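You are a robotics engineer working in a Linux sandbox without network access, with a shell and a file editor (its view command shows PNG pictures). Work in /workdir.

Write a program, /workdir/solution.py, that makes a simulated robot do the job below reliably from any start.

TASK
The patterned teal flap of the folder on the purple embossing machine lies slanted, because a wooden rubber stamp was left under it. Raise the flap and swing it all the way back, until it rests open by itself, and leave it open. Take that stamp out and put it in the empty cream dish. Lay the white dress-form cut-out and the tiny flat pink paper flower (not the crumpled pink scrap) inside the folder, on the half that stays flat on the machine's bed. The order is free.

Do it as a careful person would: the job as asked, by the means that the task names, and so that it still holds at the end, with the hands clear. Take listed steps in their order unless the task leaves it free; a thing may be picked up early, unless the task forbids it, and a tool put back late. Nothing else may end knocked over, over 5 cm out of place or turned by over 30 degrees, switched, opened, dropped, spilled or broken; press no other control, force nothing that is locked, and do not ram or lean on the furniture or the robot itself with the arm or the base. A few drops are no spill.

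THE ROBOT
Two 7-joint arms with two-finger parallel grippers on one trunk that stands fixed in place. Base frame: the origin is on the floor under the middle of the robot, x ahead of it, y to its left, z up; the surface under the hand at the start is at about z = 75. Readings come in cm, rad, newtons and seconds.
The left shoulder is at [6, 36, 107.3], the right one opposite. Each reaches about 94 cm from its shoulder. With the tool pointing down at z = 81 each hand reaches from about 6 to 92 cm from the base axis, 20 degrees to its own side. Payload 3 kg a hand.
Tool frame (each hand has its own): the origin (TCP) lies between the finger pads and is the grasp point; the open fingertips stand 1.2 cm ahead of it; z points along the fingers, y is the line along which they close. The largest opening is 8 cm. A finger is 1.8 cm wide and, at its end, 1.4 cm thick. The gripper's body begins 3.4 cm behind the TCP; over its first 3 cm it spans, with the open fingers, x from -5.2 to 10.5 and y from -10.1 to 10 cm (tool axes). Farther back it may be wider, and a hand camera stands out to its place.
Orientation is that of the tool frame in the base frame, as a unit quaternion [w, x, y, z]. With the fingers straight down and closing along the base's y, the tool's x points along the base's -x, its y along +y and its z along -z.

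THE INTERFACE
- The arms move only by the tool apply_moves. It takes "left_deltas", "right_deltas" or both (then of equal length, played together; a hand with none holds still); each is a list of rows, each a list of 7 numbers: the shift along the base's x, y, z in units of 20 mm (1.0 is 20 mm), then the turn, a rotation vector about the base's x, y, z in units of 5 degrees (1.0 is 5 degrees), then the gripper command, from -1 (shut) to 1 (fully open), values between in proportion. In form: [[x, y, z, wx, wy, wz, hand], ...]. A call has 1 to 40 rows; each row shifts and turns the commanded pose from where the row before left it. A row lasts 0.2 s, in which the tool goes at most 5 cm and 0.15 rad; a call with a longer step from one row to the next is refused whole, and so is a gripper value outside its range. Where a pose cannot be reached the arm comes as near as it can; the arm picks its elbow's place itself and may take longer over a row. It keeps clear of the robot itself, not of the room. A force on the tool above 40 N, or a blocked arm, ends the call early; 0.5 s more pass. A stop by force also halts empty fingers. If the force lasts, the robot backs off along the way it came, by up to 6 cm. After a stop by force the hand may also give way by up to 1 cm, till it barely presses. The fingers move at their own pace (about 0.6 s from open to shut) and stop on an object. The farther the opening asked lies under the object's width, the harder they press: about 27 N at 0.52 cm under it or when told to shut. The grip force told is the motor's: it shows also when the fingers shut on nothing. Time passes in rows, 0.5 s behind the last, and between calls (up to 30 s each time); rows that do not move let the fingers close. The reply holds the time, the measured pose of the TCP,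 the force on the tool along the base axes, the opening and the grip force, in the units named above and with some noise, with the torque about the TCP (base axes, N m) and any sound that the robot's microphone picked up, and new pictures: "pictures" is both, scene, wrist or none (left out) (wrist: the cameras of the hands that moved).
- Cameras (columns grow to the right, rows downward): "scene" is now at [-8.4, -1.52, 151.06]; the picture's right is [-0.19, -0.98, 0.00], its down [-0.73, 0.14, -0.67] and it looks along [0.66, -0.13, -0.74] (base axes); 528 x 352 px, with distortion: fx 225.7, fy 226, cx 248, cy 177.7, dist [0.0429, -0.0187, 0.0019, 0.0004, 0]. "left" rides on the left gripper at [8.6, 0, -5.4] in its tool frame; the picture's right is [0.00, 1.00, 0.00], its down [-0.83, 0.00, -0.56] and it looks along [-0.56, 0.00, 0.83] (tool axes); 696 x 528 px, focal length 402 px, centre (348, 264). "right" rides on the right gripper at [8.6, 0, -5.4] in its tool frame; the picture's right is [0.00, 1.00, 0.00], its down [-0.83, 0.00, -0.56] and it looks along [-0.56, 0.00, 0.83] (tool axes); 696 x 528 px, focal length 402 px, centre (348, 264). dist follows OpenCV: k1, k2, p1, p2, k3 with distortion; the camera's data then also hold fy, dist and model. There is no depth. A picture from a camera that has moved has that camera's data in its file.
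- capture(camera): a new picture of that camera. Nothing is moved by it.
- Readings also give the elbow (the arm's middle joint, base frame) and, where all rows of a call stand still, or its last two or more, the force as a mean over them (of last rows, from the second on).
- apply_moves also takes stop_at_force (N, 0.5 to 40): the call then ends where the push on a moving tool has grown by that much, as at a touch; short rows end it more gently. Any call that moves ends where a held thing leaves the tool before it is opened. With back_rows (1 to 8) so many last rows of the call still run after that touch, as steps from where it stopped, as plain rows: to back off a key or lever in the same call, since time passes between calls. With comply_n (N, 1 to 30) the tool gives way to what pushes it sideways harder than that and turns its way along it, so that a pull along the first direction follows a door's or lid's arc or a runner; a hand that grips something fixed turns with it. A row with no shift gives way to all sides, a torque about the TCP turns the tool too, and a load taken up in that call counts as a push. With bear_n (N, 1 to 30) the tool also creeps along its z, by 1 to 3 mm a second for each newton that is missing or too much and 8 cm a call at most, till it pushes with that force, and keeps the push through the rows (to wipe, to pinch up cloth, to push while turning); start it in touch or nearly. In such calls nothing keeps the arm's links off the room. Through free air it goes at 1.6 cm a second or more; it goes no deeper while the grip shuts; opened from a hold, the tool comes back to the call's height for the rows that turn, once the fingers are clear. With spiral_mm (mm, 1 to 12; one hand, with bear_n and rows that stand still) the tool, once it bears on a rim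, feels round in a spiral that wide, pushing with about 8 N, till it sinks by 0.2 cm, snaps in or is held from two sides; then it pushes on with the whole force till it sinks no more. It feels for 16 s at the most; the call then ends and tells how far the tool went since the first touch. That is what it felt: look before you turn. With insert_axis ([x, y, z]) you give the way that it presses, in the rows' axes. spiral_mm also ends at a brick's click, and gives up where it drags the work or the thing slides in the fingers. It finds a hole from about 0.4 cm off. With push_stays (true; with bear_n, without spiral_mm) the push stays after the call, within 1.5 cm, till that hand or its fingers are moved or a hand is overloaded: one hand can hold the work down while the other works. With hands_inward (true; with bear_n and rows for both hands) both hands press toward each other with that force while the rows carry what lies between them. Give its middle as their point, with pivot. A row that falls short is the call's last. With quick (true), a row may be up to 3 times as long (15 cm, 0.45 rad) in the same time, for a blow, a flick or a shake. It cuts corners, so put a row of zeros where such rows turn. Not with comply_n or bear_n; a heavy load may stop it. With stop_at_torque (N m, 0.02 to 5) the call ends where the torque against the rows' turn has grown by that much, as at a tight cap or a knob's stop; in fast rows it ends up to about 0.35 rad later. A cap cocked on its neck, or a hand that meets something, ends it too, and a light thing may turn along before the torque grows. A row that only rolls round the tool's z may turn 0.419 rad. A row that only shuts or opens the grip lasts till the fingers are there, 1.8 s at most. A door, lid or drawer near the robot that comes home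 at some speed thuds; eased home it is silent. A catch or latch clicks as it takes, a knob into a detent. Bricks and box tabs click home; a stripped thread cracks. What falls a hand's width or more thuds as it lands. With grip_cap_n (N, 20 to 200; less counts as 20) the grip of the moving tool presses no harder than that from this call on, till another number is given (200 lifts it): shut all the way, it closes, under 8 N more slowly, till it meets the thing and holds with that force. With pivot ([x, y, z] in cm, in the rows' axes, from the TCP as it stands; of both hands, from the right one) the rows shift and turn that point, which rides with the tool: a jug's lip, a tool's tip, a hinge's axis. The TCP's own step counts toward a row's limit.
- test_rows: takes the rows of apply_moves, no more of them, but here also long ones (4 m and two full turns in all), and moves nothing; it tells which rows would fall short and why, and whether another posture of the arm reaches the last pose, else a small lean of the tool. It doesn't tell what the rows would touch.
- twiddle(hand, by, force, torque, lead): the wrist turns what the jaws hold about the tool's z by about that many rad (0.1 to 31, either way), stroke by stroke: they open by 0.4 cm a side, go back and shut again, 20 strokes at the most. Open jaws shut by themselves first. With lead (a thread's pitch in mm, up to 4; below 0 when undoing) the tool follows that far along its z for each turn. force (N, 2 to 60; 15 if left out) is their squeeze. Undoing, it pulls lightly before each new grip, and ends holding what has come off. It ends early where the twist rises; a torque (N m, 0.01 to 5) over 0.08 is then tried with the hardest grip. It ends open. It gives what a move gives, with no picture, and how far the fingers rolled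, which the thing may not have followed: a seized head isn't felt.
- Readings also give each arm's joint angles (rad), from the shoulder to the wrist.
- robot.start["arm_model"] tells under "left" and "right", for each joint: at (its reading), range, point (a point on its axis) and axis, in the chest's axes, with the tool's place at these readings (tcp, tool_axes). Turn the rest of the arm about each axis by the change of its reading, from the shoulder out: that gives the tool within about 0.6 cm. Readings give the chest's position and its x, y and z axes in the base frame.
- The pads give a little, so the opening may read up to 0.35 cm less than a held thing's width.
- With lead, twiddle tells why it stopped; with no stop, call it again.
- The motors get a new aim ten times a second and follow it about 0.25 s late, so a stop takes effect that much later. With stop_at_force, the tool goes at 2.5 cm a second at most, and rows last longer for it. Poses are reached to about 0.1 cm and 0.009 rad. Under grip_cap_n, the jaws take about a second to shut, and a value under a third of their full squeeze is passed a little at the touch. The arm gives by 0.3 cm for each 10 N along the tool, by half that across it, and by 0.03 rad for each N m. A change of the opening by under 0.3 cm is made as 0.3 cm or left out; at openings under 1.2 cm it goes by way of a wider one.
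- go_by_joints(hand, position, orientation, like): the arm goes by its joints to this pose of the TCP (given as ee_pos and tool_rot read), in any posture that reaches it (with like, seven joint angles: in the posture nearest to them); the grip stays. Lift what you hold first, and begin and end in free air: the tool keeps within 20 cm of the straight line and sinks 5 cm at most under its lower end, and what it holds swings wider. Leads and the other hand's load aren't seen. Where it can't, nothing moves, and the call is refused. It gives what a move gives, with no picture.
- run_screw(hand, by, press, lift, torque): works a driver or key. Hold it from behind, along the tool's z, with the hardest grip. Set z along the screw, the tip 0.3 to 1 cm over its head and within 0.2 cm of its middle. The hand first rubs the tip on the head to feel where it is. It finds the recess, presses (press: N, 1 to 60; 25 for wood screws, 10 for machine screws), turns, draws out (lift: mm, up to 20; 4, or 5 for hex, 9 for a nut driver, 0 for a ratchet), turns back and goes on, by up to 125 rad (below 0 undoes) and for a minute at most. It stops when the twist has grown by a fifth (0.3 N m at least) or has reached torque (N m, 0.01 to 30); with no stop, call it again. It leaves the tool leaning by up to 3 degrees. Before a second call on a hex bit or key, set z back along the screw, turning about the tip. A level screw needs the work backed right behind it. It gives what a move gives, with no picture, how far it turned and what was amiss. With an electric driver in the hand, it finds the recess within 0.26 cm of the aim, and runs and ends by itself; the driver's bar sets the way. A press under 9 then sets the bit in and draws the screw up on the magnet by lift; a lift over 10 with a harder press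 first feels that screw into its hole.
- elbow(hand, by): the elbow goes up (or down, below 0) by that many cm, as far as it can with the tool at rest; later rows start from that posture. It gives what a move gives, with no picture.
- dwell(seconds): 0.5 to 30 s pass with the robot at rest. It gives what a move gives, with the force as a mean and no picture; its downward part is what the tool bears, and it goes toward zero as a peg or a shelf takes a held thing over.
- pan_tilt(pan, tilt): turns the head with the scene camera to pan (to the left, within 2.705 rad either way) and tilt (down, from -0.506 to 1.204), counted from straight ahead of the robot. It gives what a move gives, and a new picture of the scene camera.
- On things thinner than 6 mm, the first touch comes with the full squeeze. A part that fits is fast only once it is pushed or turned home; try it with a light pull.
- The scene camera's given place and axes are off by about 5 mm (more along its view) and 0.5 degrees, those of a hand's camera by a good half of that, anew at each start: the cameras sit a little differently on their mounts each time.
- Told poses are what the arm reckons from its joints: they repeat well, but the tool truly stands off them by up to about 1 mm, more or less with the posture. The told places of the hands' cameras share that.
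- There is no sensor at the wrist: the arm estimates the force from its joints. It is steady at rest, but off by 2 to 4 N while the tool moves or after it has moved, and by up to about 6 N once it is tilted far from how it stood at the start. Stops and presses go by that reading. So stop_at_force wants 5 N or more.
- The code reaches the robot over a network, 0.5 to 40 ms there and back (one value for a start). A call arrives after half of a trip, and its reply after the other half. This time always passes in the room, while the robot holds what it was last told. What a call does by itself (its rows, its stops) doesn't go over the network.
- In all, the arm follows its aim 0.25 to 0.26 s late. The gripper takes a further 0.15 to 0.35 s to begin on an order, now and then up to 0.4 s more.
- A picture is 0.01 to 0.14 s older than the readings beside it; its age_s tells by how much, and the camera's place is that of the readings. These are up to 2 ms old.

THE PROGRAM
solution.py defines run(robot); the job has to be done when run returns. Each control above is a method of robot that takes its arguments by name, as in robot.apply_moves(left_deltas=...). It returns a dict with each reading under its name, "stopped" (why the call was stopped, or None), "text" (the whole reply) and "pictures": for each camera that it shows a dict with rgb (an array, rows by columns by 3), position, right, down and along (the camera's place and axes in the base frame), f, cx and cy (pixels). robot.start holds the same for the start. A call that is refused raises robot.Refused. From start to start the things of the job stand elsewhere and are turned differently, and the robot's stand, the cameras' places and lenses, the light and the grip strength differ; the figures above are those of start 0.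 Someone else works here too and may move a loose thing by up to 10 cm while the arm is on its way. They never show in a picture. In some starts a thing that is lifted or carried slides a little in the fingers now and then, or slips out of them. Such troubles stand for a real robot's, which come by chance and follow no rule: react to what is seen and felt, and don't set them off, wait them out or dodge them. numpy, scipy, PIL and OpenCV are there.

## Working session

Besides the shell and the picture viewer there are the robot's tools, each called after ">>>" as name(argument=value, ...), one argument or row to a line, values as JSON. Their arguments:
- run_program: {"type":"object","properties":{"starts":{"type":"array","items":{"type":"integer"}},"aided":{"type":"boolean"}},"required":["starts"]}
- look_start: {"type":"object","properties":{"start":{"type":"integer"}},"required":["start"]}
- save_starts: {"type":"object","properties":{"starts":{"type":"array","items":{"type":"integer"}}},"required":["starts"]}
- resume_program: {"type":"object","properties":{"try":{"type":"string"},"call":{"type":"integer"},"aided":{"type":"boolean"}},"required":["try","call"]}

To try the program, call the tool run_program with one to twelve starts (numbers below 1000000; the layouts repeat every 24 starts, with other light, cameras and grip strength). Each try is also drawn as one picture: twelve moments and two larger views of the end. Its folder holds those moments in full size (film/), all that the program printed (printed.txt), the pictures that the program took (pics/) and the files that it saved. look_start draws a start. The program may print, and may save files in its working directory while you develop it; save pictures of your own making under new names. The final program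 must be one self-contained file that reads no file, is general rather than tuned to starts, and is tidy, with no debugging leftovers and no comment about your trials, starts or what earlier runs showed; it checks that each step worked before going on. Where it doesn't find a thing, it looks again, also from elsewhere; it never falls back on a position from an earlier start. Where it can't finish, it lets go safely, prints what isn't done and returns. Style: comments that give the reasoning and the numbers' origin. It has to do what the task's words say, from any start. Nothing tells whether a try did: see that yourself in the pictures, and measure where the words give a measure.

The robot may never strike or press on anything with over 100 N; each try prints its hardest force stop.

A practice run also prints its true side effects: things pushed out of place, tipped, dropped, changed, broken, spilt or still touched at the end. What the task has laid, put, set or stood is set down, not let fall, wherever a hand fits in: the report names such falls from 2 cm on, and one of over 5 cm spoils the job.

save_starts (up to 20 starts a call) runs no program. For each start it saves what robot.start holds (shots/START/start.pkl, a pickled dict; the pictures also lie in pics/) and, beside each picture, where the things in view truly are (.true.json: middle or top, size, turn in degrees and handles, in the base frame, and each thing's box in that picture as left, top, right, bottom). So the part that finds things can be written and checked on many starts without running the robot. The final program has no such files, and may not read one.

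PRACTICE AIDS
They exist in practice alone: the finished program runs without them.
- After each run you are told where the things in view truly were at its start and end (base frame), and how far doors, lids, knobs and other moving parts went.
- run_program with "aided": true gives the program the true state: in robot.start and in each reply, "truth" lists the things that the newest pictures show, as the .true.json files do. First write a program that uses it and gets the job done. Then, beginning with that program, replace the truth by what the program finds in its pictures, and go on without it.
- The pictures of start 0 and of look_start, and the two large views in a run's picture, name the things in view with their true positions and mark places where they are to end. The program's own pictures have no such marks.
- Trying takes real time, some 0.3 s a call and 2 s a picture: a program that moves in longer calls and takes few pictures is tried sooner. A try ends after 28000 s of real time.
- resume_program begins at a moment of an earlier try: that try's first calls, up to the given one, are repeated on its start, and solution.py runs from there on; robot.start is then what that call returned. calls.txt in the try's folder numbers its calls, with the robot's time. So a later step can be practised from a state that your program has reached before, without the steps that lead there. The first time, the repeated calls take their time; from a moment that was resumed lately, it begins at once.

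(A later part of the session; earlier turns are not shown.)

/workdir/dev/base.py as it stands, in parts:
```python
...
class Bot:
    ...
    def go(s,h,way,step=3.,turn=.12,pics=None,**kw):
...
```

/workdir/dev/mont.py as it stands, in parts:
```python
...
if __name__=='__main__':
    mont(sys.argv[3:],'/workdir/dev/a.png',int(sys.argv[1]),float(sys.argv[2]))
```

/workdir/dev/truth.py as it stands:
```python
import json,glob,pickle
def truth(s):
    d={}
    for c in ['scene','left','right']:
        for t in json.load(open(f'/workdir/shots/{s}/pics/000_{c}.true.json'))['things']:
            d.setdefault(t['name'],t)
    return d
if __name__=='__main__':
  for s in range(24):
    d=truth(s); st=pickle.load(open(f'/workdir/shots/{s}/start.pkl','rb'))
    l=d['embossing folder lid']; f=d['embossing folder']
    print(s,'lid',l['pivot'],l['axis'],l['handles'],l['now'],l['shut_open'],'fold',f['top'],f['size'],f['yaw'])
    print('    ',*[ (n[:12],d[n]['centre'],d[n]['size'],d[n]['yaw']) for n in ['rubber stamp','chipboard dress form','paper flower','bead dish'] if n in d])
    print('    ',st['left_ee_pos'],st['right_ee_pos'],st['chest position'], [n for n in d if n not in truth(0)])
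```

```bash
mkdir -p /workdir/src; cd /workdir/src; cat > 1_head.py <<'E'
"""Open the embossing folder, put the stamp in the dish, lay the dress form and the flower inside.

The flap's hinge has enough friction to hold it near upright, and fully open the flap can overhang
the dish. So the flap is first stood upright, then the stamp is moved, then the flap is eased down
to its stop, and last the two paper things are laid on the flat half.

Lengths are in cm, angles in degrees. A hand's pose is [x, y, z, yaw, tilt_x, tilt_y]: fingers
down and closing along y, turned by yaw about the vertical, then tilted by that rotation vector.
"""
import itertools
from dataclasses import dataclass, replace

import cv2
import numpy as np
from scipy import ndimage, optimize
from scipy.spatial.transform import Rotation

HANDS = ("right", "left")
UP = np.array([0.0, 0.0, 1.0])

# The arm, from robot.start["arm_model"]: upper arm and forearm span 71.9 cm at most (1 cm is
# kept in reserve); the wrist lies 20.7 cm behind the TCP and 8.8 cm off the tool's axis.
ARM_SPAN, WRIST_BACK, WRIST_OFF = 70.9, 20.7, 8.8
TIP = 1.2                       # the fingertips stand this far ahead of the TCP
OPEN = 8.0                      # largest opening
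TOUCH = 6.0                     # N; just over the error of the force reading

# Sizes of the things, measured by triangulation in the hand cameras' pictures.
TABLE = 75.0
BED = TABLE + 3.9               # top of the folder's flat half
HINGE = BED + 0.1
FLAP_HALF, FLAP_WIDTH = 7.75, 13.0      # half its length along the hinge; hinge to free edge
FLAP_UPRIGHT, FLAP_OPEN = 100.0, 150.0  # friction holds it from 76 to 104; its stop is at 150
DISH_RADIUS, DISH_RIM = 4.5, TABLE + 3.1
STAMP_SIZE = (5.8, 3.2, 2.6)
# The machine as boxes (along the hinge, across it to the left, height) from the hinge's middle.
MACHINE_BOXES = (
    ((-10.0, 32.5), (-16.2, 3.0), (TABLE, TABLE + 2.6)),    # platform
    ((-8.8, 9.0), (-14.2, 1.0), (TABLE, BED)),              # bed with the flat half
    ((8.3, 17.0), (-16.8, 3.6), (TABLE, TABLE + 12.7)),     # roller housing
    ((10.5, 14.5), (-25.0, -16.8), (TABLE + 7, TABLE + 17)),  # crank
)


class GiveUp(Exception):
    """A step cannot be done; the message says which."""


def turn_z(angle):
    c, s = np.cos(np.radians(angle)), np.sin(np.radians(angle))
    return np.array([[c, -s, 0.0], [s, c, 0.0], [0.0, 0.0, 1.0]])


def wrap(angle, period=360.0):
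    return (angle + period / 2) % period - period / 2


def make_pose(point, yaw=0.0, lean=0.0, side=0.0):
    """A pose whose fingers lean away from the hand's camera by `lean`, and toward the tool's y by `side`."""
    return np.array([*point, yaw, *(turn_z(yaw) @ [side, -lean, 0.0])[:2]])


def axes_of(pose):
    tilt = Rotation.from_rotvec([pose[4], pose[5], 0.0], degrees=True).as_matrix()
    return tilt @ turn_z(pose[3]) @ np.diag([-1.0, 1.0, -1.0])


def shifted(pose, shift):
    return pose + np.array([*shift, 0.0, 0.0, 0.0])


def at_height(pose, z):
    return shifted(pose, (0.0, 0.0, z - pose[2]))


def steps_along(path, step, turn):
    """The poses of a path, cut into steps of at most `step` cm and `turn` degrees."""
    poses = [path[0]]
    for a, b in zip(path, path[1:]):
        angle = abs(b[3] - a[3]) + np.linalg.norm(b[4:] - a[4:])
        n = max(1, int(np.ceil(max(np.linalg.norm(b[:3] - a[:3]) / step, angle / turn))))
        poses += [a + (b - a) * k / n for k in range(1, n + 1)]
    return poses


@dataclass
class Machine:
    """Where the middle of the hinge is, which way it runs, and how far the flap is open."""
    x: float
    y: float
    yaw: float
    flap: float

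    def to_base(self, points):
        return np.asarray(points, float) @ turn_z(self.yaw).T + [self.x, self.y, 0.0]

    def to_local(self, points):
        return (np.asarray(points, float) - [self.x, self.y, 0.0]) @ turn_z(self.yaw)

    def on_flap(self, along, radius, angle=None):
        angle = np.radians(self.flap if angle is None else angle)
        return self.to_base([along, -radius * np.cos(angle), HINGE + radius * np.sin(angle)])


@dataclass
class Thing:
    """A loose thing: the middle of its foot, the heading of its length, and its size as it lies."""
    name: str
    foot: np.ndarray
    yaw: float
    size: tuple


E
cat > 2_arms.py <<'E'
# ---------------------------------------------------------------- moving the arms

class Arms:
    """Moves the hands through poses and keeps the newest readings."""

    def __init__(self, robot):
        self.robot = robot
        self.readings = robot.start
        self.opening = {hand: OPEN for hand in HANDS}
        chest = np.array(robot.start["chest position"])
        self.shoulder = {hand: chest + robot.start["arm_model"][hand]["point"][0] for hand in HANDS}

    def pose(self, hand):
        w, x, y, z = self.readings[hand + "_tool_rot"]
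        axes = Rotation.from_quat([x, y, z, w]).as_matrix()
        tilt = Rotation.align_vectors([axes[:, 2]], [-UP])[0]
        closing = tilt.inv().apply(axes[:, 1])
        yaw = self.unwound(hand, np.degrees(np.arctan2(-closing[0], closing[1])))
        return np.array([*self.readings[hand + "_ee_pos"], yaw, *tilt.as_rotvec(degrees=True)[:2]])

    def width(self, hand):
        return self.readings[hand + "_grip_width"]

    @staticmethod
    def unwound(hand, yaw):
        """The last joint turns from -209 to 119 degrees, mirrored between the arms: this is yaw
        counted the way round that the joint can go."""
        middle = 70.0 if hand == "right" else -70.0
        return middle + wrap(yaw - middle)

    def wrist(self, hand, pose):
        along = axes_of(pose)[:, 2]
        behind = pose[:3] - WRIST_BACK * along
        out = behind - self.shoulder[hand]
        out -= (out @ along) * along
        return behind - WRIST_OFF * out / np.linalg.norm(out)

    def reaches(self, hand, pose):
        arm = self.wrist(hand, pose) - self.shoulder[hand]
        twist = (pose[3] - np.degrees(np.arctan2(arm[1], arm[0]))) * (1 if hand == "right" else -1)
        return 30.0 < np.linalg.norm(arm) < ARM_SPAN and -95.0 < twist < 185.0

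    def move(self, hand, path, step=3.0, **options):
        """Goes through the poses at `step` cm a row. Returns why it stopped early, or None."""
        poses = steps_along([self.pose(hand), *path], step, turn=7.0)
        rows = []
        for a, b in zip(poses, poses[1:]):
            turn = Rotation.from_matrix(axes_of(b) @ axes_of(a).T).as_rotvec(degrees=True)
            rows.append([*(b[:3] - a[:3]) / 2.0, *turn / 5.0])
        for first in range(0, len(rows), 40):
            if self._send(hand, rows[first:first + 40], **options):
                break
        return self.readings["stopped"]

    def grip(self, hand, opening, **options):
        self.opening[hand] = float(np.clip(opening, 0.0, OPEN))
        self._send(hand, [[0.0] * 6] * 3, **options)

    def _send(self, hand, rows, **options):
        command = self.opening[hand] / 4.0 - 1.0
        rows = [[float(v) for v in row] + [command] for row in rows]
        self.readings = self.robot.apply_moves(**{hand + "_deltas": rows}, **options)
        return self.readings["stopped"]


# ---------------------------------------------------------------- keeping clear

def box_skin(x, y, z, spacing=0.8):
    """Points on the faces of a box."""
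    ticks = [np.linspace(low, high, int(np.ceil((high - low) / spacing)) + 1) for low, high in (x, y, z)]
    grid = np.stack(np.meshgrid(*ticks, indexing="ij"), -1)
    skin = np.ones(grid.shape[:3], bool)
    skin[1:-1, 1:-1, 1:-1] = False
    return grid[skin]


def box_distance(points, box):
    low, high = np.array(box).T
    over = np.maximum(low - points, points - high)
    return np.linalg.norm(np.maximum(over, 0.0), axis=-1) + np.minimum(over.max(-1), 0.0)


def finger_boxes(opening):
    """Pad and shank of each finger, in the tool's axes."""
    parts = (((0.0, 1.4), (-0.9, TIP)), ((0.4, 2.6), (-3.4, -0.9)))
    return [((-0.95, 0.95), tuple(sorted(side * (opening / 2 + y) for y in ys)), z)
            for side in (-1, 1) for ys, z in parts]


# The gripper in its own axes, within the given bounds, as the other hand's camera shows it.
GRIPPER = np.vstack([box_skin(*box) for box in (
    ((-2.2, 2.2), (-10.1, 10.1), (-6.0, -3.4)),     # body, slim near the fingers
    ((-3.1, 3.1), (-10.3, 10.3), (-10.5, -6.0)),
    ((-4.5, 4.5), (-4.5, 4.5), (-17.0, -10.5)),     # flange
    ((-5.2, -2.8), (-1.6, 1.6), (-8.3, -3.4)),      # box on its back
    ((7.0, 10.6), (-1.6, 1.6), (-8.0, -3.4)),       # camera
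    ((3.1, 7.0), (-1.0, 1.0), (-9.5, -5.5)),        # camera bracket
)])
WRIST_RADIUS = 7.0


class Room:
    """What a hand has to keep clear of: table, machine, flap, dish and whatever else stands about."""

    def __init__(self, arms):
        self.arms = arms
        self.machine = None
        self.dish = None
        self.posts = np.zeros((0, 4))       # upright cylinders: x, y, radius, top

    def distance(self, points, machine, skip=()):
        local = machine.to_local(points)
        gaps = [box_distance(local, box) for box in MACHINE_BOXES[2 if "support" in skip else 0:]]
        if "support" not in skip:
            gaps.append(points[:, 2] - TABLE)
        if "flap" not in skip:
            c, s = np.cos(np.radians(machine.flap)), np.sin(np.radians(machine.flap))
            in_flap = (local - HINGE * UP) @ np.array([[1, 0, 0], [0, -c, s], [0, s, c]]).T
            gaps.append(box_distance(in_flap, ((-FLAP_HALF, FLAP_HALF), (0, FLAP_WIDTH), (-0.1, 0.1))))
            gaps.append(box_distance(in_flap, ((-1.7, 1.7), (0, FLAP_WIDTH + 0.9), (-0.1, 0.2))))
        posts = list(self.posts)
        if self.dish is not None and "dish" not in skip:
            posts.append((*self.dish, DISH_RADIUS, DISH_RIM))
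        for x, y, radius, top in posts:
            out, over = np.hypot(points[:, 0] - x, points[:, 1] - y) - radius, points[:, 2] - top
            gaps.append(np.hypot(np.maximum(out, 0), np.maximum(over, 0)) + np.minimum(np.maximum(out, over), 0))
        return np.min(gaps, axis=0)

    def clearance(self, hand, path, opening, load=None, touch=(), machine=None, enough=0.0):
        """The least gap between hand and room along the path (-inf if out of reach). `load` holds
        points of a carried thing in the tool's axes; `touch` names what fingers and load may meet.
        It ends early once the gap is under `enough`."""
        machine = machine or self.machine
        poses = steps_along(path, step=2.0, turn=10.0)
        if not all(self.arms.reaches(hand, pose) for pose in poses):
            return -np.inf
        fingers = np.vstack([box_skin(*box) for box in finger_boxes(opening)] + ([] if load is None else [load]))
        least = np.inf
        for pose in poses[::-1]:
            axes = axes_of(pose)
            least = min(least,
                        self.distance(GRIPPER @ axes.T + pose[:3], machine).min(),
                        self.distance(fingers @ axes.T + pose[:3], machine, touch).min(),
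                        self.distance(self.arms.wrist(hand, pose)[None], machine)[0] - WRIST_RADIUS)
            if least < enough:
                break
        return least


def best_option(options, clearance, wanted=1.5, least=0.7):
    """The best of (cost, option) pairs, where each cm of clearance missing to `wanted` costs 40.
    `least` covers the error of what is seen and the spacing of the hand's points."""
    best, best_cost = None, np.inf
    for cost, option in sorted(options, key=lambda pair: pair[0]):
        if cost >= best_cost:
            break
        gap = clearance(option, least)
        if gap >= least and cost + 40 * max(0.0, wanted - gap) < best_cost:
            best, best_cost = option, cost + 40 * max(0.0, wanted - gap)
    return best


E
```

```text
(no output)
```

```bash
cd /workdir/src; python3 - <<'E'
s=open('2_arms.py').read()
old=s[s.index("    def pose(self, hand):"):s.index("    def width(self")]
new='''    def pose(self, hand):
        w, x, y, z = self.readings[hand + "_tool_rot"]
        return self.pose_with(hand, self.readings[hand + "_ee_pos"], Rotation.from_quat([x, y, z, w]).as_matrix())

    def pose_with(self, hand, point, axes):
        tilt = Rotation.align_vectors([axes[:, 2]], [-UP])[0]
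        closing = tilt.inv().apply(axes[:, 1])
        yaw = self.unwound(hand, np.degrees(np.arctan2(-closing[0], closing[1])))
        return np.array([*point, yaw, *tilt.as_rotvec(degrees=True)[:2]])

'''
open('2_arms.py','w').write(s.replace(old,new))
E
cat > 3_truth.py <<'E'
NAMES={'stamp':'rubber stamp','form':'chipboard dress form','flower':'paper flower','dish':'bead dish'}
class Eyes:
    def __init__(s,robot,arms,room):
        s.robot,s.arms,s.room=robot,arms,room; s.t={}; s.n=0; s.log=[]
        s.take(robot.start)
    def take(s,r):
        for t in r.get('truth',[]):
            o=s.t.get(t['name'])
            if o and 'centre' in t and np.linalg.norm(np.subtract(t['centre'],o['centre']))>0.25: print('   moved',t['name'],o['centre'],'->',t['centre'],t.get('yaw'),t.get('tilt'),t.get('now'),'t',s.arms.readings['time'])
            s.t[t['name']]=t
    def look(s,cam,tag=''):
        r=s.robot.capture(camera=cam); s.take(r)
        import pickle
        p=dict(r['pictures'][cam]); p.pop('rgb')
        s.log.append(dict(tag=tag,cam=cam,pic=p,truth=r.get('truth'),width=s.arms.width(cam) if cam!='scene' else 0,pose=s.arms.pose(cam) if cam!='scene' else 0))
        pickle.dump(s.log,open('log.pkl','wb'))
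        return r
    def machine(s):
        t=s.t['embossing folder lid']; return Machine(t['pivot'][0],t['pivot'][1],0.,t['now'])
    def thing(s,name):
        t=s.t[NAMES[name]]; h=t['foot_top_z'][1]-t['foot_top_z'][0]
        if name=='stamp': return Thing(name,np.array([*t['centre'][:2],t['foot_top_z'][0]]),t['yaw'],STAMP_SIZE)
        if name=='form': return Thing(name,np.array([*t['centre'][:2],t['foot_top_z'][0]])+turn_z(t['yaw']+90)@[0.5,0,0],t['yaw']+90,(8.4,2.3,.3))
        return Thing(name,np.array([*t['centre'][:2],t['foot_top_z'][0]]),t['yaw'],(2,2,.5))
    def update(s):
        s.room.machine=s.machine()
        if 'bead dish' in s.t: s.room.dish=np.array(s.t['bead dish']['centre'][:2])
        s.room.posts=np.array([[*s.t['bead tub']['centre'][:2],2.8,80.6]]) if 'bead tub' in s.t else np.zeros((0,4))


E
cat > 4_plan.py <<'E'
# ---------------------------------------------------------------- planning

@dataclass
class Grasp:
    hand: str
    pose: np.ndarray
    lean: float
    width: float            # of the thing between the pads
    opening: float          # on the way down
    load: np.ndarray        # points of the held thing in the tool's axes
    thing: Thing


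class Planner:
    """Chooses hands, postures and routes that are in reach and clear of the room."""

    HOVER = 7.0             # from this height over its grasp a thing is in the middle of the picture

    def __init__(self, arms, room):
        self.arms, self.room = arms, room

    def route(self, hand, start, goal):
        """For the empty hand: up, across and down. 88 cm clears the small things on the desk; higher
        routes, or ones drawn back toward the robot, are for passing the raised flap."""
        options = []
        for height, back in itertools.product((88.0, 93.0, 98.0, 103.0), (0.0, 4.0, 10.0)):
            vias = [at_height(shifted(pose, (-back, 0, 0)), max(height, pose[2])) for pose in (start, goal)]
            options.append((height + 2 * back, [start, *vias, goal]))
        opening = self.arms.opening[hand]

        def clearance(path, enough):
            # The two ends were checked when they were chosen, and may be meant to be tight.
            inner = [pose for pose in steps_along(path, 2.0, 10.0)
                     if min(np.linalg.norm(pose[:3] - end[:3]) for end in (start, goal)) > 2.5]
            return self.room.clearance(hand, inner, opening, enough=enough) if inner else np.inf

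        path = best_option(options, clearance, wanted=2.0, least=0.5)
        return path and path[1:]

    def swing(self, goal_angle):
        """A hand and its poses to lead the flap's free edge, loosely between the fingers, to an angle.
        The fingers may stand askew to the flap by 32 degrees, which keeps the wide gripper off the
        desk at both ends of the arc, and lets the hand tilt toward its own shoulder for reach."""
        machine = self.room.machine
        angles = np.linspace(machine.flap, goal_angle, int(abs(goal_angle - machine.flap) / 5) + 2)
        options = []
        for hand, along, lean, bias in itertools.product(HANDS, (-4.5, -6.0), (10, 17, 24, 31), range(-30, 31, 10)):
            sides = np.clip(90 - angles + bias, -max(35.0, angles.max() - 120), max(40.0, 60 - angles.min()))
            askew = np.abs(sides - (90 - angles))
            if askew.max() <= 32:
                options.append((lean + abs(bias) + 5 * abs(along), (hand, along, lean, sides, askew)))

        def poses(hand, along, lean, sides, _):
            def pose(k, radius):
                turn = Rotation.from_euler("ZXY", [machine.yaw, sides[k], -lean], degrees=True).as_matrix()
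                return self.arms.pose_with(hand, machine.on_flap(along, radius, angles[k]),
                                           turn @ np.diag([-1.0, 1.0, -1.0]))
            inside, outside = FLAP_WIDTH - 0.9, FLAP_WIDTH + 3.8
            return pose(0, outside), [pose(k, inside) for k in range(len(angles))], pose(-1, outside)

        def clearance(option, enough):
            before, arc, after = poses(*option)
            legs = [([before, arc[0]], angles[0]), ([arc[-1], after], angles[-1])]
            legs += [([pose], angle) for pose, angle in zip(arc, angles)]
            least = np.inf
            for path, angle in legs:
                least = min(least, self.room.clearance(option[0], path, 4.5, touch=("flap",), enough=enough,
                                                       machine=replace(machine, flap=angle)))
                if least < enough:
                    break
            return least

        option = best_option(options, clearance, wanted=1.2)
        return option and (option[0], *poses(*option), option[4])

    def grasp_at(self, hand, thing, yaw, lean, width):
        """Flat things are pinched with the fingertips on their support. The stamp is held by its top
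        1.3 cm, since fingers at its ends do not fit under the dish's rim."""
        length, breadth, height = thing.size
        depth = 1.3 if thing.name == "stamp" else height
        pose = make_pose(thing.foot + (height - depth + TIP) * UP, self.arms.unwound(hand, yaw), lean)
        pose[:3] = thing.foot + (height - depth) * UP - TIP * axes_of(pose)[:, 2]
        body = box_skin((-length / 2, length / 2), (-breadth / 2, breadth / 2), (0.0, height))
        load = (body @ turn_z(thing.yaw).T + thing.foot - pose[:3]) @ axes_of(pose)
        return Grasp(hand, pose, lean, width, min(OPEN, width + 2.4), load, thing)

    def grasps(self, thing):
        """All ways to take the thing, with their costs. The hand leans only about the line along
        which it closes, so the pads stay flat on the thing's sides."""
        length, breadth, _ = thing.size
        if thing.name == "stamp":
            ways = [(0, breadth, 0), (90, length, 3)]
            leans, lean_cost = range(-30, 31, 5), 0.5
        else:
            ways = [(turn, breadth, 0) for turn in ((0,) if thing.name == "form" else range(0, 180, 15))]
            leans, lean_cost = (0, -6, 6, -12, 12, -18, 18), 5.0
        for hand, (turn, width, cost), flip, lean in itertools.product(HANDS, ways, (0, 180), leans):
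            grasp = self.grasp_at(hand, thing, thing.yaw + turn + flip, lean, width)
            if self.arms.reaches(hand, grasp.pose):
                yield cost + lean_cost * abs(lean) + 0.04 * abs(grasp.pose[3]), grasp

    def grasp_clearance(self, grasp, enough):
        return self.room.clearance(grasp.hand, [shifted(grasp.pose, self.HOVER * UP), grasp.pose], grasp.opening,
                                   touch=("support", "dish") if self.in_dish(grasp.thing) else ("support",),
                                   enough=enough)

    def in_dish(self, thing):
        return np.linalg.norm(thing.foot[:2] - self.room.dish) < DISH_RADIUS - 1.0

    def put_pose(self, grasp, foot, yaw, tip=(0.0, 0.0)):
        """The hand's pose with the thing's foot at `foot`, the hand at `yaw`, the thing tipped by `tip`."""
        pose = make_pose(foot, self.arms.unwound(grasp.hand, yaw), grasp.lean)
        pose[4:] += tip
        pose[:3] = foot - axes_of(pose) @ ((grasp.thing.foot - grasp.pose[:3]) @ axes_of(grasp.pose))
        return pose

    def tips(self, hand, foot, amounts):
        """Extra tilts that lean the fingers away from the shoulder, which lengthens the reach."""
        out = foot - self.arms.shoulder[hand]
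        return [(amount, amount * np.array([out[1], -out[0]]) / np.hypot(out[0], out[1])) for amount in amounts]

    def dish_puts(self, grasp):
        """The stamp's corners rest on the dish's wall, 1.2 cm over the table."""
        foot = np.array([*self.room.dish, TABLE + 1.2])
        for yaw, (amount, tip) in itertools.product(range(-180, 180, 15), self.tips(grasp.hand, foot, (0, 5, 10, 15))):
            pose = self.put_pose(grasp, foot, yaw, tip)
            tips = np.vstack([box_skin(*box) for box in finger_boxes(grasp.width + 0.8)]) @ axes_of(pose).T + pose[:3]
            over_wall = np.linalg.norm(tips[:, :2] - foot[:2], axis=1) > DISH_RADIUS - 1.0
            pose[2] += max(0.0, DISH_RIM + 0.15 - tips[over_wall, 2].min())
            yield 3 * amount + 0.05 * abs(pose[3] - grasp.pose[3]), pose

    def folder_puts(self, grasp, taken):
        """Places in the near part of the flat half, where the reach is shortest: the form lengthwise,
        the flower beside it, each 1.4 cm or more inside the edges and off the points in `taken`."""
        machine, thing = self.room.machine, grasp.thing
        if thing.name == "form":
            spots = [(-1.3, -9.3, 0), (-1.3, -6.6, 10), (-1.3, -4.2, 20)]
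            yaws = [grasp.pose[3] + machine.yaw - thing.yaw + flip for flip in (0, 180)]
        else:
            spots = [(a, b, 2 * np.hypot(a + 4, b + 4.3)) for a in (-4.0, -1.0, 2.0) for b in (-3.3, -4.3, -6.6, -9.8)]
            yaws = range(-180, 180, 30)
        for (a, b, cost), yaw in itertools.product(spots, yaws):
            foot = machine.to_base([a, b, BED])
            for amount, tip in self.tips(grasp.hand, foot, (0, 3, 6, 9, 12, 16, 20)):
                pose = self.put_pose(grasp, foot, yaw, tip)
                if len(taken):
                    pads = [box_skin(*box) for box in finger_boxes(grasp.width + 1.0)[::2]]
                    points = np.vstack([grasp.load, *pads]) @ axes_of(pose).T + pose[:3]
                    if np.linalg.norm(points[:, None, :2] - taken[None, :, :2], axis=-1).min() < 0.6:
                        continue
                yield cost + 3 * amount + 0.05 * abs(pose[3] - grasp.pose[3]), pose

    def carry(self, grasp, start, put):
        """A low way to a point over `put`, so that what slips falls only a little: the load passes
        1.2 cm over the bed, and round the front of the flap and the dish where it has to."""
        machine = self.room.machine
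        options = []
        for rise, front in itertools.product((1.2, 3.0, 6.0, 17.0), (None, -12.0, -15.0, -18.0, -22.0)):
            ends = []
            for pose in (start, put):
                lowest = (grasp.load @ axes_of(pose).T)[:, 2].min()
                ends.append(at_height(pose, max(pose[2], BED + rise - lowest)))
            vias = [] if front is None else [
                shifted(end, turn_z(machine.yaw) @ [min(0.0, front - machine.to_local(end[:3])[0]), 0, 0]) for end in ends]
            options.append((6 * rise + (0 if front is None else -front), [ends[0], *vias, ends[1]]))
        return best_option(options, lambda path, enough: self.room.clearance(
            grasp.hand, path, grasp.width, grasp.load, enough=enough), wanted=1.15)

    def put(self, grasp, start, taken):
        """Where to set the held thing down and the way there, with the cost; or None."""
        stamp = grasp.thing.name == "stamp"
        options = self.dish_puts(grasp) if stamp else self.folder_puts(grasp, taken)
        options = [(cost, (cost, pose)) for cost, pose in options if self.arms.reaches(grasp.hand, pose)]

        def clearance(option, enough):
            return self.room.clearance(grasp.hand, [shifted(option[1], 5 * UP), option[1]], grasp.width + 1.0,
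                                       touch=("support", "dish"), enough=enough)

        for _ in range(4):
            option = best_option(options, clearance)
            if option is None:
                break
            path = self.carry(grasp, start, option[1])
            if path:
                return (*option, path)
            options = [other for other in options if other[1] is not option]
        return None

    def fetch(self, thing, taken):
        """The cheapest clear grasp from which the thing can also be set down; or None."""
        best, best_cost = None, np.inf
        for cost, grasp in sorted(self.grasps(thing), key=lambda pair: pair[0]):
            if cost >= best_cost:
                break
            gap = self.grasp_clearance(grasp, 0.5)
            cost += 40 * max(0.0, 1.2 - gap)
            if gap >= 0.5 and cost < best_cost:
                put = self.put(grasp, grasp.pose, taken)
                if put and cost + put[0] < best_cost:
                    best, best_cost = grasp, cost + put[0]
        return best


E
cat > /workdir/dev/plantest.py <<'E'
import sys,pickle,time,numpy as np
sys.path.insert(0,'/workdir/dev')
from truth import truth
src=''.join(open('/workdir/src/'+f).read() for f in ['1_head.py','2_arms.py','4_plan.py'])
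exec(src)
np.set_printoptions(precision=1,suppress=True)
class R: pass
DISH={4:(70,21),14:(69.5,14.5),21:(63.5,14),22:(59.8,-1.9)}
for s in map(int,sys.argv[1:]):
    r=R(); r.start=pickle.load(open(f'/workdir/shots/{s}/start.pkl','rb')); d=truth(s)
    arms=Arms(r); room=Room(arms); P=Planner(arms,room)
    x,y,_=d['embossing folder lid']['pivot']
    room.machine=Machine(x,y,0,20.5); room.dish=np.array(d['bead dish']['centre'][:2] if 'bead dish' in d else DISH[s]); room.posts=np.array([[x-23.1,y+9.9,2.8,80.6]])
    t0=time.time(); print('==',s,x,y,'dish',room.dish-[x,y])
    sw=P.swing(100); print(' raise',sw and (sw[0],sw[2][0],sw[2][-1]))
    room.machine.flap=100
    def f(th,taken=np.zeros((0,3))):
        g=P.fetch(th,taken)
        if not g: print('  ',th.name,'NONE'); return
        p=P.put(g,g.pose,taken); print('  ',th.name,g.hand,g.pose[2:],g.width,'gap %.1f'%P.grasp_clearance(g,-9),'put',p[1],'n',len(p[2]),'z %.1f'%p[2][0][2])
    f(Thing('stamp',np.array([x-.2,y-9.6,BED]),90,STAMP_SIZE))
    sw=P.swing(150); print(' lower',sw and (sw[0],sw[2][0],sw[2][-1]))
    room.machine.flap=150
    f(Thing('form',np.array([x-23.8,y-9.1,75]),0,(8.4,2.3,.3)))
    f(Thing('flower',np.array([x-25.1,y-1.1,75]),0,(2,2,.5)),room.machine.to_base(box_skin((-6,2.4),(-10.7,-7.9),(BED,BED+.3))))
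    print('   time %.1f'%(time.time()-t0))
E
python3 /workdir/dev/plantest.py 0 3 7 8 16 17 6 4 22
```

```text
== 0 81.1 -0.9 dish [-10.1  10.6]
 raise ('right', array([ 76.6, -12.2,  83.2,  -3.6,  39.6, -10.9]), array([ 76.6,   1.2,  90.9,   0.9,  -9.9, -10.1]))
   stamp NONE
 lower ('left', array([ 76.6,   1.2,  90.9,   0.9,  -9.9, -10.1]), array([ 76.6,   9.6,  85. ,   3.2, -34.6, -10.6]))
   form right [76.2  0.   0.   0. ] 2.3 gap 4.6 put [ 79.8 -10.2  80.1   0.    0.    0. ] n 2 z 81.3
   flower right [76.2 60.   0.   0. ] 2 gap 3.0 put [77.1 -5.2 80.1 60.   0.   0. ] n 2 z 81.3
   time 4.8
== 3 86.1 -5.9 dish [-8.   9.5]
 raise ('right', array([ 81.6, -17.2,  83.2,  -6.2,  38.7, -18.4]), array([ 81.6,  -3.8,  90.9,   1.5,  -9.7, -17.1]))
   stamp NONE
 lower ('left', array([ 81.6,  -3.8,  90.9,   1.5,  -9.7, -17.1]), array([ 81.6,   4.6,  85. ,   5.4, -33.9, -18.1]))
   form right [76.2  0.   0.   0. ] 2.3 gap 4.6 put [ 84.7 -15.2  80.1   0.    1.5  -5.8] n 2 z 81.3
   flower right [76.2 60.   0.   0. ] 2 gap 3.0 put [ 82.  -10.2  80.1  60.    1.   -2.8] n 2 z 81.3
   time 10.9
== 7 81.1 -5.9 dish [-5.8  9.5]
 raise ('right', array([ 76.6, -17.2,  83.2,  -3.6,  39.6, -10.9]), array([ 76.6,  -3.8,  90.9,   0.9,  -9.9, -10.1]))
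   stamp NONE
 lower ('left', array([ 76.6,  -3.8,  90.9,   0.9,  -9.9, -10.1]), array([ 76.6,   4.6,  85. ,   3.2, -34.6, -10.6]))
   form right [76.2  0.   0.   0. ] 2.3 gap 4.6 put [ 79.8 -15.2  80.1   0.    0.    0. ] n 2 z 81.3
   flower right [76.2 60.   0.   0. ] 2 gap 3.0 put [ 77.1 -10.2  80.1  60.    0.    0. ] n 2 z 81.3
   time 5.9
== 8 81.1 14.1 dish [-15.8  -0.3]
 raise ('left', array([ 75.1,   2.8,  83.2,  -8.8,  37.5, -26. ]), array([ 75.1,  16.2,  90.9,   2.1,  -9.4, -24.1]))
   stamp NONE
 lower ('left', array([ 76.6,  16.2,  90.9,   0.9,  -9.9, -10.1]), array([ 76.6,  24.6,  85. ,   3.2, -34.6, -10.6]))
   form left [76.2  0.   0.   0. ] 2.3 gap 2.0 put [79.7  4.8 80.1  0.  -1.2 -2.8] n 2 z 81.3
   flower left [76.2 45.   0.   0. ] 2 gap 1.5 put [77.1  9.8 80.1 60.   0.   0. ] n 2 z 81.3
   time 3.9
== 16 86.1 -0.9 dish [-12.8  10.6]
 raise ('right', array([ 81.6, -12.2,  83.2,  -8.8,  37.5, -26. ]), array([ 81.6,   1.2,  90.9,   2.1,  -9.4, -24.1]))
   stamp NONE
 lower ('left', array([ 81.6,   1.2,  90.9,   0.9,  -9.9, -10.1]), array([ 81.6,   9.6,  85. ,   3.2, -34.6, -10.6]))
   form right [76.2  0.   0.   0. ] 2.3 gap 4.6 put [ 84.6 -10.3  80.1   0.    3.7 -11.4] n 2 z 81.3
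   flower right [76.2 60.   0.   0. ] 2 gap 3.0 put [81.9 -5.3 80.1 60.   3.4 -8.3] n 2 z 81.3
   time 11.5
== 17 81.1 4.1 dish [-7.3 10.4]
 raise ('right', array([ 75.1,  -7.2,  83.2,  -6.2,  38.7, -18.4]), array([ 75.1,   6.2,  90.9,   1.5,  -9.7, -17.1]))
   stamp NONE
 lower ('left', array([ 76.6,   6.2,  90.9,   0.9,  -9.9, -10.1]), array([ 76.6,  14.6,  85. ,   3.2, -34.6, -10.6]))
   form right [76.2  0.   0.   0. ] 2.3 gap 4.6 put [79.7 -5.2 80.1  0.   1.2 -2.8] n 2 z 81.3
   flower right [76.2 60.   0.   0. ] 2 gap 3.0 put [77.  -0.2 80.1 60.   1.3 -2.7] n 2 z 81.3
   time 11.5
== 6 76.1 9.1 dish [-7.6 11.1]
 raise ('right', array([ 71.6,  -2.2,  83.2,  -6.2,  38.7, -18.4]), array([ 71.6,  11.2,  90.9,   1.5,  -9.7, -17.1]))
   stamp NONE
 lower ('left', array([ 71.6,  11.2,  90.9,   0.9,  -9.9, -10.1]), array([ 71.6,  19.6,  85. ,   3.2, -34.6, -10.6]))
   form right [76.2  0.   0.   0. ] 2.3 gap 4.6 put [74.8 -0.2 80.1  0.   0.   0. ] n 2 z 81.3
   flower right [76.2 60.   0.   0. ] 2 gap 3.0 put [72.1  4.8 80.1 60.   0.   0. ] n 2 z 81.3
   time 5.5
== 4 81.1 9.1 dish [-11.1  11.9]
 raise ('right', array([ 76.6,  -2.2,  83.2, -11.5,  35.8, -33.4]), array([ 76.6,  11.2,  90.9,   2.8,  -9. , -31.1]))
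   stamp NONE
 lower ('left', array([ 76.6,  11.2,  90.9,   0.9,  -9.9, -10.1]), array([ 76.6,  19.6,  85. ,   3.2, -34.6, -10.6]))
   form right [76.2  0.   0.   0. ] 2.3 gap 4.6 put [79.6 -0.3 80.1  0.   3.9 -8.1] n 2 z 81.3
   flower left [76.2 60.   0.   0. ] 2 gap 3.0 put [77.1  4.8 80.1 60.   0.   0. ] n 2 z 81.3
   time 6.0
== 22 76.1 -0.9 dish [-16.3  -1. ]
 raise ('right', array([ 71.6, -12.2,  83.2,  -3.6,  39.6, -10.9]), array([ 71.6,   1.2,  90.9,   0.9,  -9.9, -10.1]))
   stamp NONE
 lower ('left', array([ 71.6,   1.2,  90.9,   0.9,  -9.9, -10.1]), array([ 71.6,   9.6,  85. ,   3.2, -34.6, -10.6]))
   form right [76.2  0.   0.   0. ] 2.3 gap 1.7 put [ 74.8 -10.2  80.1   0.    0.    0. ] n 2 z 81.3
   flower right [76.2 30.   0.   0. ] 2 gap 1.5 put [72.1 -5.2 80.1 60.   0.   0. ] n 2 z 81.3
   time 2.4
```

```bash
cd /workdir/src; python3 - <<'E'
s=open('4_plan.py').read()
def rep(a,b):
    global s
    assert s.count(a)==1,a
    s=s.replace(a,b)
rep('''        for hand, along, lean, bias in itertools.product(HANDS, (-4.5, -6.0), (10, 17, 24, 31), range(-30, 31, 10)):
''','''        for hand, along, low, high, bias in itertools.product(HANDS, (-4.5, -6.0), (8, 15, 22), (8, 15, 22, 29),
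                                                              range(-30, 31, 10)):
            leans = np.interp(np.abs(angles - 90), (15, 60), (high, low))
''')
rep("options.append((lean + abs(bias) + 5 * abs(along), (hand, along, lean, sides, askew)))",
    "options.append((low + 0.6 * high + 0.5 * abs(bias) + 5 * abs(along), (hand, along, leans, sides, askew)))")
rep("def poses(hand, along, lean, sides, _):","def poses(hand, along, leans, sides, _):")
rep("sides[k], -lean]","sides[k], -leans[k]]")
rep("    load: np.ndarray        # points of the held thing in the tool's axes\n","    load: np.ndarray        # points of the held thing, in the tool's axes\n    foot: np.ndarray        # the middle of its foot, likewise\n")
rep("def grasp_at(self, hand, thing, yaw, lean, width):","def grasp_at(self, hand, thing, yaw, lean, side, width):")
rep('''        pose = make_pose(thing.foot + (height - depth + TIP) * UP, self.arms.unwound(hand, yaw), lean)
        pose[:3] = thing.foot + (height - depth) * UP - TIP * axes_of(pose)[:, 2]
        body = box_skin((-length / 2, length / 2), (-breadth / 2, breadth / 2), (0.0, height))
        load = (body @ turn_z(thing.yaw).T + thing.foot - pose[:3]) @ axes_of(pose)
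        return Grasp(hand, pose, lean, width, min(OPEN, width + 2.4), load, thing)
''','''        pose = make_pose(thing.foot, self.arms.unwound(hand, yaw), lean, side)
        pose[:3] += (height - depth) * UP - TIP * axes_of(pose)[:, 2]
        flat = axes_of(make_pose(thing.foot, yaw, lean))    # the pads square the thing up as they close
        foot = TIP * UP - (height - depth) * UP @ flat
        body = box_skin((-length / 2, length / 2), (-breadth / 2, breadth / 2), (0.0, height))
        return Grasp(hand, pose, lean, side, width, min(OPEN, width + 2.4), foot + body @ turn_z(thing.yaw).T @ flat, foot, thing)
''')
rep("    lean: float\n","    lean: float\n    side: float\n")
rep("leans, lean_cost = range(-30, 31, 5), 0.5","leans, lean_cost, sides = range(-30, 31, 5), 0.5, (0, -4, 4, -8, 8)")
rep("leans, lean_cost = (0, -6, 6, -12, 12, -18, 18), 5.0","leans, lean_cost, sides = (0, -6, 6, -12, 12, -18, 18), 5.0, (0,)")
rep("flip, lean in itertools.product(HANDS, ways, (0, 180), leans):","flip, lean, side in itertools.product(HANDS, ways, (0, 180), leans, sides):")
rep("+ flip, lean, width)","+ flip, lean, side, width)")
rep("yield cost + lean_cost * abs(lean) +","yield cost + lean_cost * abs(lean) + abs(side) +")
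rep("axes_of(pose) @ ((grasp.thing.foot - grasp.pose[:3]) @ axes_of(grasp.pose))","axes_of(pose) @ grasp.foot")
rep("""        which it closes, so the pads stay flat on the thing's sides.\"\"\"""","""        which it closes, so the pads stay flat on the thing's sides; for the stamp it may also tilt a
        little sideways, to keep the gripper off the upright flap.\"\"\"""")
open('4_plan.py','w').write(s)
E
sed -i 's/^    room.machine.flap=100/    room.machine.flap=102/; s/P.swing(100)/P.swing(102)/' ../dev/plantest.py;  python3 /workdir/dev/plantest.py $(seq 0 23) | grep -v -e form -e flower -e lower | cut -c1-170
```

```text
== 0 81.1 -0.9 dish [-10.1  10.6]
 raise ('right', array([ 76.6, -12.2,  83.2,  -2.9,  39.7,  -8.7]), array([ 76.6,   1.6,  90.8,   1.6, -11.7, -15.1]))
   stamp right [81.4  0.   8.  -5. ] 5.8 gap 1.6 put [ 70.9   9.8  79.5 -30.   -2.5  -4.3] n 4 z 83.0
   time 6.2
== 1 76.1 4.1 dish [-13.3  11.9]
 raise ('right', array([71.6, -7.2, 83.2, -2.9, 39.7, -8.7]), array([ 71.6,   6.6,  90.8,   0.8, -11.9,  -8.1]))
   stamp right [81.4  0.   8.   0. ] 5.8 gap 1.6 put [62.8 16.  79.5  0.   0.   0. ] n 4 z 83.0
   time 5.4
== 2 76.1 4.1 dish [-12.7  10.7]
 raise ('right', array([71.6, -7.2, 83.2, -2.9, 39.7, -8.7]), array([ 71.6,   6.6,  90.8,   0.8, -11.9,  -8.1]))
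   stamp right [81.4  0.   8.   0. ] 5.8 gap 1.6 put [63.4 14.8 79.5  0.   0.   0. ] n 4 z 83.0
   time 5.5
== 3 86.1 -5.9 dish [-8.   9.5]
 raise ('right', array([ 81.6, -17.2,  83.2,  -2.9,  39.7,  -8.7]), array([ 81.6,  -3.4,  90.8,   2.3, -11.4, -22.2]))
   stamp right [ 81.3   0.    8.  -20. ] 5.8 gap 1.3 put [ 77.7   3.8  79.7 -30.  -10.  -17.3] n 4 z 82.9
   time 11.9
== 4 81.1 9.1 dish [-11.1  11.9]
 raise ('right', array([76.6, -2.2, 83.2, -2.9, 39.7, -8.7]), array([ 76.6,  11.6,  90.8,   0.5,  -1.8, -29. ]))
   stamp left [ 81.3   0.    8.  -20. ] 5.8 gap 1.3 put [ 69.6  21.2  79.7 -30.  -10.  -17.3] n 4 z 82.9
   time 7.6
== 5 81.1 -0.9 dish [-14.5   9.7]
 raise ('right', array([ 76.6, -12.2,  83.2,  -2.9,  39.7,  -8.7]), array([ 76.6,   1.6,  90.8,   1.6, -11.7, -15.1]))
   stamp right [81.4  0.   8.   0. ] 5.8 gap 1.6 put [66.6  8.8 79.5  0.   0.   0. ] n 4 z 83.0
   time 5.5
== 6 76.1 9.1 dish [-7.6 11.1]
 raise ('right', array([71.6, -2.2, 83.2, -2.9, 39.7, -8.7]), array([ 71.6,  11.6,  90.8,   2.3, -11.4, -22.2]))
   stamp left [81.4  0.   8.  -5. ] 5.8 gap 1.6 put [ 68.4  20.3  79.5 -30.   -2.5  -4.3] n 4 z 83.0
   time 7.2
== 7 81.1 -5.9 dish [-5.8  9.5]
 raise ('right', array([ 76.6, -17.2,  83.2,  -2.9,  39.7,  -8.7]), array([ 76.6,  -3.4,  90.8,   0.8, -11.9,  -8.1]))
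   stamp right [ 81.4   0.    8.  -10. ] 5.8 gap 1.5 put [ 75.2   3.7  79.6 -45.   -7.1  -7.1] n 4 z 83.0
   time 7.0
== 8 81.1 14.1 dish [-15.8  -0.3]
 raise ('left', array([ 75.1,   2.8,  83.2,  -8.1,  37.9, -23.8]), array([ 75.1,  16.6,  90.8,   0.8, -11.9,  -8.1]))
   stamp left [ 81.4   0.    8.  -10. ] 5.8 gap 1.5 put [ 65.1  13.8  79.6   0.    0.  -10. ] n 4 z 83.0
   time 5.5
== 9 81.1 4.1 dish [-10.9  10.9]
 raise ('right', array([76.6, -7.2, 83.2, -2.9, 39.7, -8.7]), array([ 76.6,   6.6,  90.8,   2.3, -11.4, -22.2]))
   stamp right [ 81.2   0.    8.  -30. ] 5.8 gap 1.1 put [ 69.7  15.3  79.8 -30.  -15.  -26. ] n 4 z 84.6
   time 14.0
== 10 76.1 9.1 dish [-7.8 10.8]
 raise ('right', array([71.6, -2.2, 83.2, -2.9, 39.7, -8.7]), array([ 71.6,  11.6,  90.8,   2.3, -11.4, -22.2]))
   stamp left [81.4  0.   8.  -5. ] 5.8 gap 1.6 put [ 68.2  20.   79.5 -30.   -2.5  -4.3] n 4 z 83.0
   time 7.5
== 11 81.1 4.1 dish [-11.4  11.4]
 raise ('right', array([76.6, -7.2, 83.2, -2.9, 39.7, -8.7]), array([ 76.6,   6.6,  90.8,   2.3, -11.4, -22.2]))
   stamp right [ 81.2   0.    8.  -30. ] 5.8 gap 1.1 put [ 69.2  15.8  79.8 -30.  -15.  -26. ] n 4 z 84.6
   time 13.7
== 12 76.1 4.1 dish [-9.8 11. ]
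 raise ('right', array([71.6, -7.2, 83.2, -2.9, 39.7, -8.7]), array([ 71.6,   6.6,  90.8,   0.8, -11.9,  -8.1]))
   stamp right [81.4  0.   8.   0. ] 5.8 gap 1.6 put [ 66.3  15.1  79.5 -30.    0.    0. ] n 4 z 83.0
   time 5.4
== 13 76.1 -0.9 dish [-10.9  10.9]
 raise ('right', array([ 71.6, -12.2,  83.2,  -2.9,  39.7,  -8.7]), array([ 71.6,   1.6,  90.8,   0.8, -11.9,  -8.1]))
   stamp right [81.4  0.   8.   0. ] 5.8 gap 1.6 put [ 65.2  10.   79.5 -15.    0.    0. ] n 4 z 83.0
   time 5.7
== 14 81.1 4.1 dish [-11.6  10.4]
 raise ('right', array([76.6, -7.2, 83.2, -2.9, 39.7, -8.7]), array([ 76.6,   6.6,  90.8,   2.3, -11.4, -22.2]))
   stamp right [ 81.3   0.    8.  -20. ] 5.8 gap 1.3 put [ 69.1  14.7  79.7 -30.  -10.  -17.3] n 4 z 82.9
   time 12.6
== 15 76.1 4.1 dish [-9.6 11.7]
 raise ('right', array([71.6, -7.2, 83.2, -2.9, 39.7, -8.7]), array([ 71.6,   6.6,  90.8,   0.8, -11.9,  -8.1]))
   stamp right [81.4  0.   8.  -5. ] 5.8 gap 1.6 put [ 66.4  15.8  79.5 -15.   -1.3  -4.8] n 4 z 83.0
   time 6.8
== 16 86.1 -0.9 dish [-12.8  10.6]
 raise ('right', array([ 81.6, -12.2,  83.2,  -2.9,  39.7,  -8.7]), array([ 81.6,   1.6,  90.8,   3.1, -11. , -29.2]))
   stamp right [ 81.3   0.    8.  -15. ] 5.8 gap 1.4 put [ 73.    9.9  79.7 -30.   -7.5 -13. ] n 4 z 82.9
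   time 12.2
== 17 81.1 4.1 dish [-7.3 10.4]
 raise ('right', array([76.6, -7.2, 83.2, -2.9, 39.7, -8.7]), array([ 76.6,   6.6,  90.8,   2.3, -11.4, -22.2]))
   stamp left [ 81.2   0.    8.  -30. ] 5.8 gap 1.1 put [ 73.3  14.8  79.8 -30.  -15.  -26. ] n 4 z 84.6
   time 13.6
== 18 86.1 -0.9 dish [-12.6   9.8]
 raise ('right', array([ 81.6, -12.2,  83.2,  -2.9,  39.7,  -8.7]), array([ 81.6,   1.6,  90.8,   3.1, -11. , -29.2]))
   stamp right [ 81.2   0.    8.  -30. ] 5.8 gap 1.1 put [ 73.    9.2  79.8 -30.  -15.  -26. ] n 4 z 84.6
   time 12.5
== 19 81.1 -0.9 dish [-16.7  -1.1]
 raise ('right', array([ 76.6, -12.2,  83.2,  -2.9,  39.7,  -8.7]), array([ 76.6,   1.6,  90.8,   1.6, -11.7, -15.1]))
   stamp right [81.4  0.   8.   0. ] 5.8 gap 1.6 put [64.4 -2.  79.5  0.   0.   0. ] n 4 z 83.0
   time 3.1
== 20 76.1 9.1 dish [-9.3 10.8]
 raise ('right', array([71.6, -2.2, 83.2, -2.9, 39.7, -8.7]), array([ 71.6,  11.6,  90.8,   2.3, -11.4, -22.2]))
   stamp left [81.4  0.   8.  -5. ] 5.8 gap 1.6 put [ 66.7  20.   79.5 -30.   -2.5  -4.3] n 4 z 83.0
   time 6.6
== 21 76.1 4.1 dish [-12.6   9.9]
 raise ('right', array([71.6, -7.2, 83.2, -2.9, 39.7, -8.7]), array([ 71.6,   6.6,  90.8,   0.8, -11.9,  -8.1]))
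   stamp right [81.4  0.   8.   0. ] 5.8 gap 1.6 put [63.5 14.  79.5  0.   0.   0. ] n 4 z 83.0
   time 5.4
== 22 76.1 -0.9 dish [-16.3  -1. ]
 raise ('right', array([ 71.6, -12.2,  83.2,  -2.9,  39.7,  -8.7]), array([ 71.6,   1.6,  90.8,   0.8, -11.9,  -8.1]))
   stamp right [81.4  0.   8.   0. ] 5.8 gap 1.6 put [59.8 -1.9 79.5  0.   0.   0. ] n 4 z 83.0
   time 2.6
== 23 76.1 4.1 dish [-15.8   0. ]
 raise ('right', array([71.6, -7.2, 83.2, -2.9, 39.7, -8.7]), array([ 71.6,   6.6,  90.8,   0.8, -11.9,  -8.1]))
   stamp right [81.4  0.   8.   0. ] 5.8 gap 1.6 put [60.3  4.1 79.5  0.   0.   0. ] n 4 z 83.0
   time 3.6
```

```bash
cd /workdir/src; cat > 5_job_aided.py <<'E'
np.set_printoptions(precision=2,suppress=True)
class Job:
    def __init__(s,robot):
        s.arms=Arms(robot); s.room=Room(s.arms); s.plan=Planner(s.arms,s.room); s.eyes=Eyes(robot,s.arms,s.room); s.robot=robot
    def say(s,*a): print('%.0f'%s.arms.readings['time'],*a)
    def mv(s,hand,path,**k):
        st=s.arms.move(hand,path,**k); p=s.arms.pose(hand)
        if st or np.linalg.norm(p[:3]-path[-1][:3])>0.3: s.say('  move',hand,st,'off',p-path[-1],'F',s.arms.readings[hand+'_contact_force'])
        return st
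    def parking(s,hand):
        sign=1 if hand=='left' else -1
        return make_pose((42,32*sign,103),-30*sign)
    def travel(s,hand,goal):
        other='left' if hand=='right' else 'right'
        for h,g in ((other,s.parking(other)),(hand,goal)):
            p=s.arms.pose(h)
            if np.abs(p-g).max()>1.0 or h==hand:
                path=s.plan.route(h,p,g)
                if path is None: raise GiveUp('no route')
                s.mv(h,path)
    def look(s,hand,tag):
        s.eyes.look(hand,tag); s.eyes.update()
    def survey(s,tag):
        m=s.room.machine
        hand='right' if m.y<6 else 'left'
        s.arms.grip(hand,8)
        s.travel(hand,make_pose(m.to_base([-21,-4,101]),m.yaw,-14))
        s.look(hand,tag); s.look('left' if hand=='right' else 'right',tag+'_other')
    def swing(s,angle):
        hand,before,arc,after,askew=s.plan.swing(angle)
        s.say('swing',hand,arc[0],arc[-1])
        s.travel(hand,before); s.look(hand,'flap_before'); s.arms.grip(hand,4.5)
        s.mv(hand,[arc[0]],step=1.0,stop_at_force=10)
        for i in range(0,len(arc)-1,6):
            mu=np.radians(askew[i:i+7].max())
            s.arms.grip(hand,max(1.4,2*(TIP*np.sin(mu)+0.4)/np.cos(mu)))
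            s.mv(hand,arc[i+1:i+7],step=1.2)
        s.arms.grip(hand,3.5)
        s.mv(hand,[after],step=1.0)
        s.look(hand,'flap_after'); s.say('flap',s.room.machine.flap)
    def fetch(s,name):
        taken=np.zeros((0,3))
        if name=='flower':
            f=s.eyes.thing('form'); taken=box_skin((-4.7,3.7),(-1.45,1.45),(0,.1))@turn_z(f.yaw).T+f.foot
        for k in range(3):
            th=s.eyes.thing(name)
            g=s.plan.fetch(th,taken); hand=g.hand
            s.arms.grip(hand,8)
            s.travel(hand,shifted(g.pose,7*UP)); s.look(hand,'hover_'+name)
            if np.linalg.norm(s.eyes.thing(name).foot-th.foot)<0.2: break
        s.say('grasp',name,hand,g.pose)
        s.arms.grip(hand,g.opening)
        if name=='stamp': s.mv(hand,[g.pose],stop_at_force=8)
        else:
            s.mv(hand,[shifted(g.pose,1.0*UP)],step=2)
            s.mv(hand,[shifted(g.pose,-0.6*UP)],step=0.2,stop_at_force=TOUCH)
            s.robot.dwell(seconds=0.5)
            s.mv(hand,[at_height(g.pose,g.pose[2]+0.03)])
        s.look(hand,'down_'+name)
        s.arms.grip(hand,0,grip_cap_n=200 if name=='stamp' else 20)
        s.say('closed',s.arms.width(hand),s.arms.readings[hand+'_grasp_force'],s.arms.readings[hand+'_contact_force'])
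        cost,put,path=s.plan.put(g,g.pose,taken)
        s.mv(hand,path[:1],step=1); s.look(hand,'lifted_'+name); s.say('lifted',s.arms.width(hand))
        st=s.mv(hand,path[1:],step=2); s.look(hand,'over_'+name); s.say('over',s.arms.width(hand),put)
        if st and s.arms.width(hand)<1:
            s.mv(hand,[shifted(s.arms.pose(hand),5*UP)]); s.arms.grip(hand,8); s.look(hand,'lost_'+name);return
        s.mv(hand,[shifted(put,(0 if name=='stamp' else -0.5)*UP)],step=0.3,stop_at_force=TOUCH)
        s.look(hand,'put_'+name)
        s.arms.grip(hand,s.arms.width(hand)+1.0)
        s.mv(hand,[shifted(put,2*UP)],step=1); s.mv(hand,[shifted(put,5*UP)]); s.arms.grip(hand,8); s.look(hand,'after_'+name)
        s.say('laid',s.eyes.t[NAMES[name]])
def run(robot):
    j=Job(robot); j.eyes.update()
    j.survey('first'); j.swing(102); j.survey('upright')
    for k in range(3):
        if j.plan.in_dish(j.eyes.thing('stamp')): break
        j.fetch('stamp'); j.survey('stamp_done')
    j.swing(150); j.survey('open')
    for n in ('form','flower'):
        for k in range(3):
            if j.eyes.thing(n).foot[2]>78.5: break
            j.fetch(n); j.survey(n+'_done')
    j.travel('right',j.parking('right'))
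E
cat 1_head.py 2_arms.py 3_truth.py 4_plan.py 5_job_aided.py > ../solution.py
```

```text
(no output)
```

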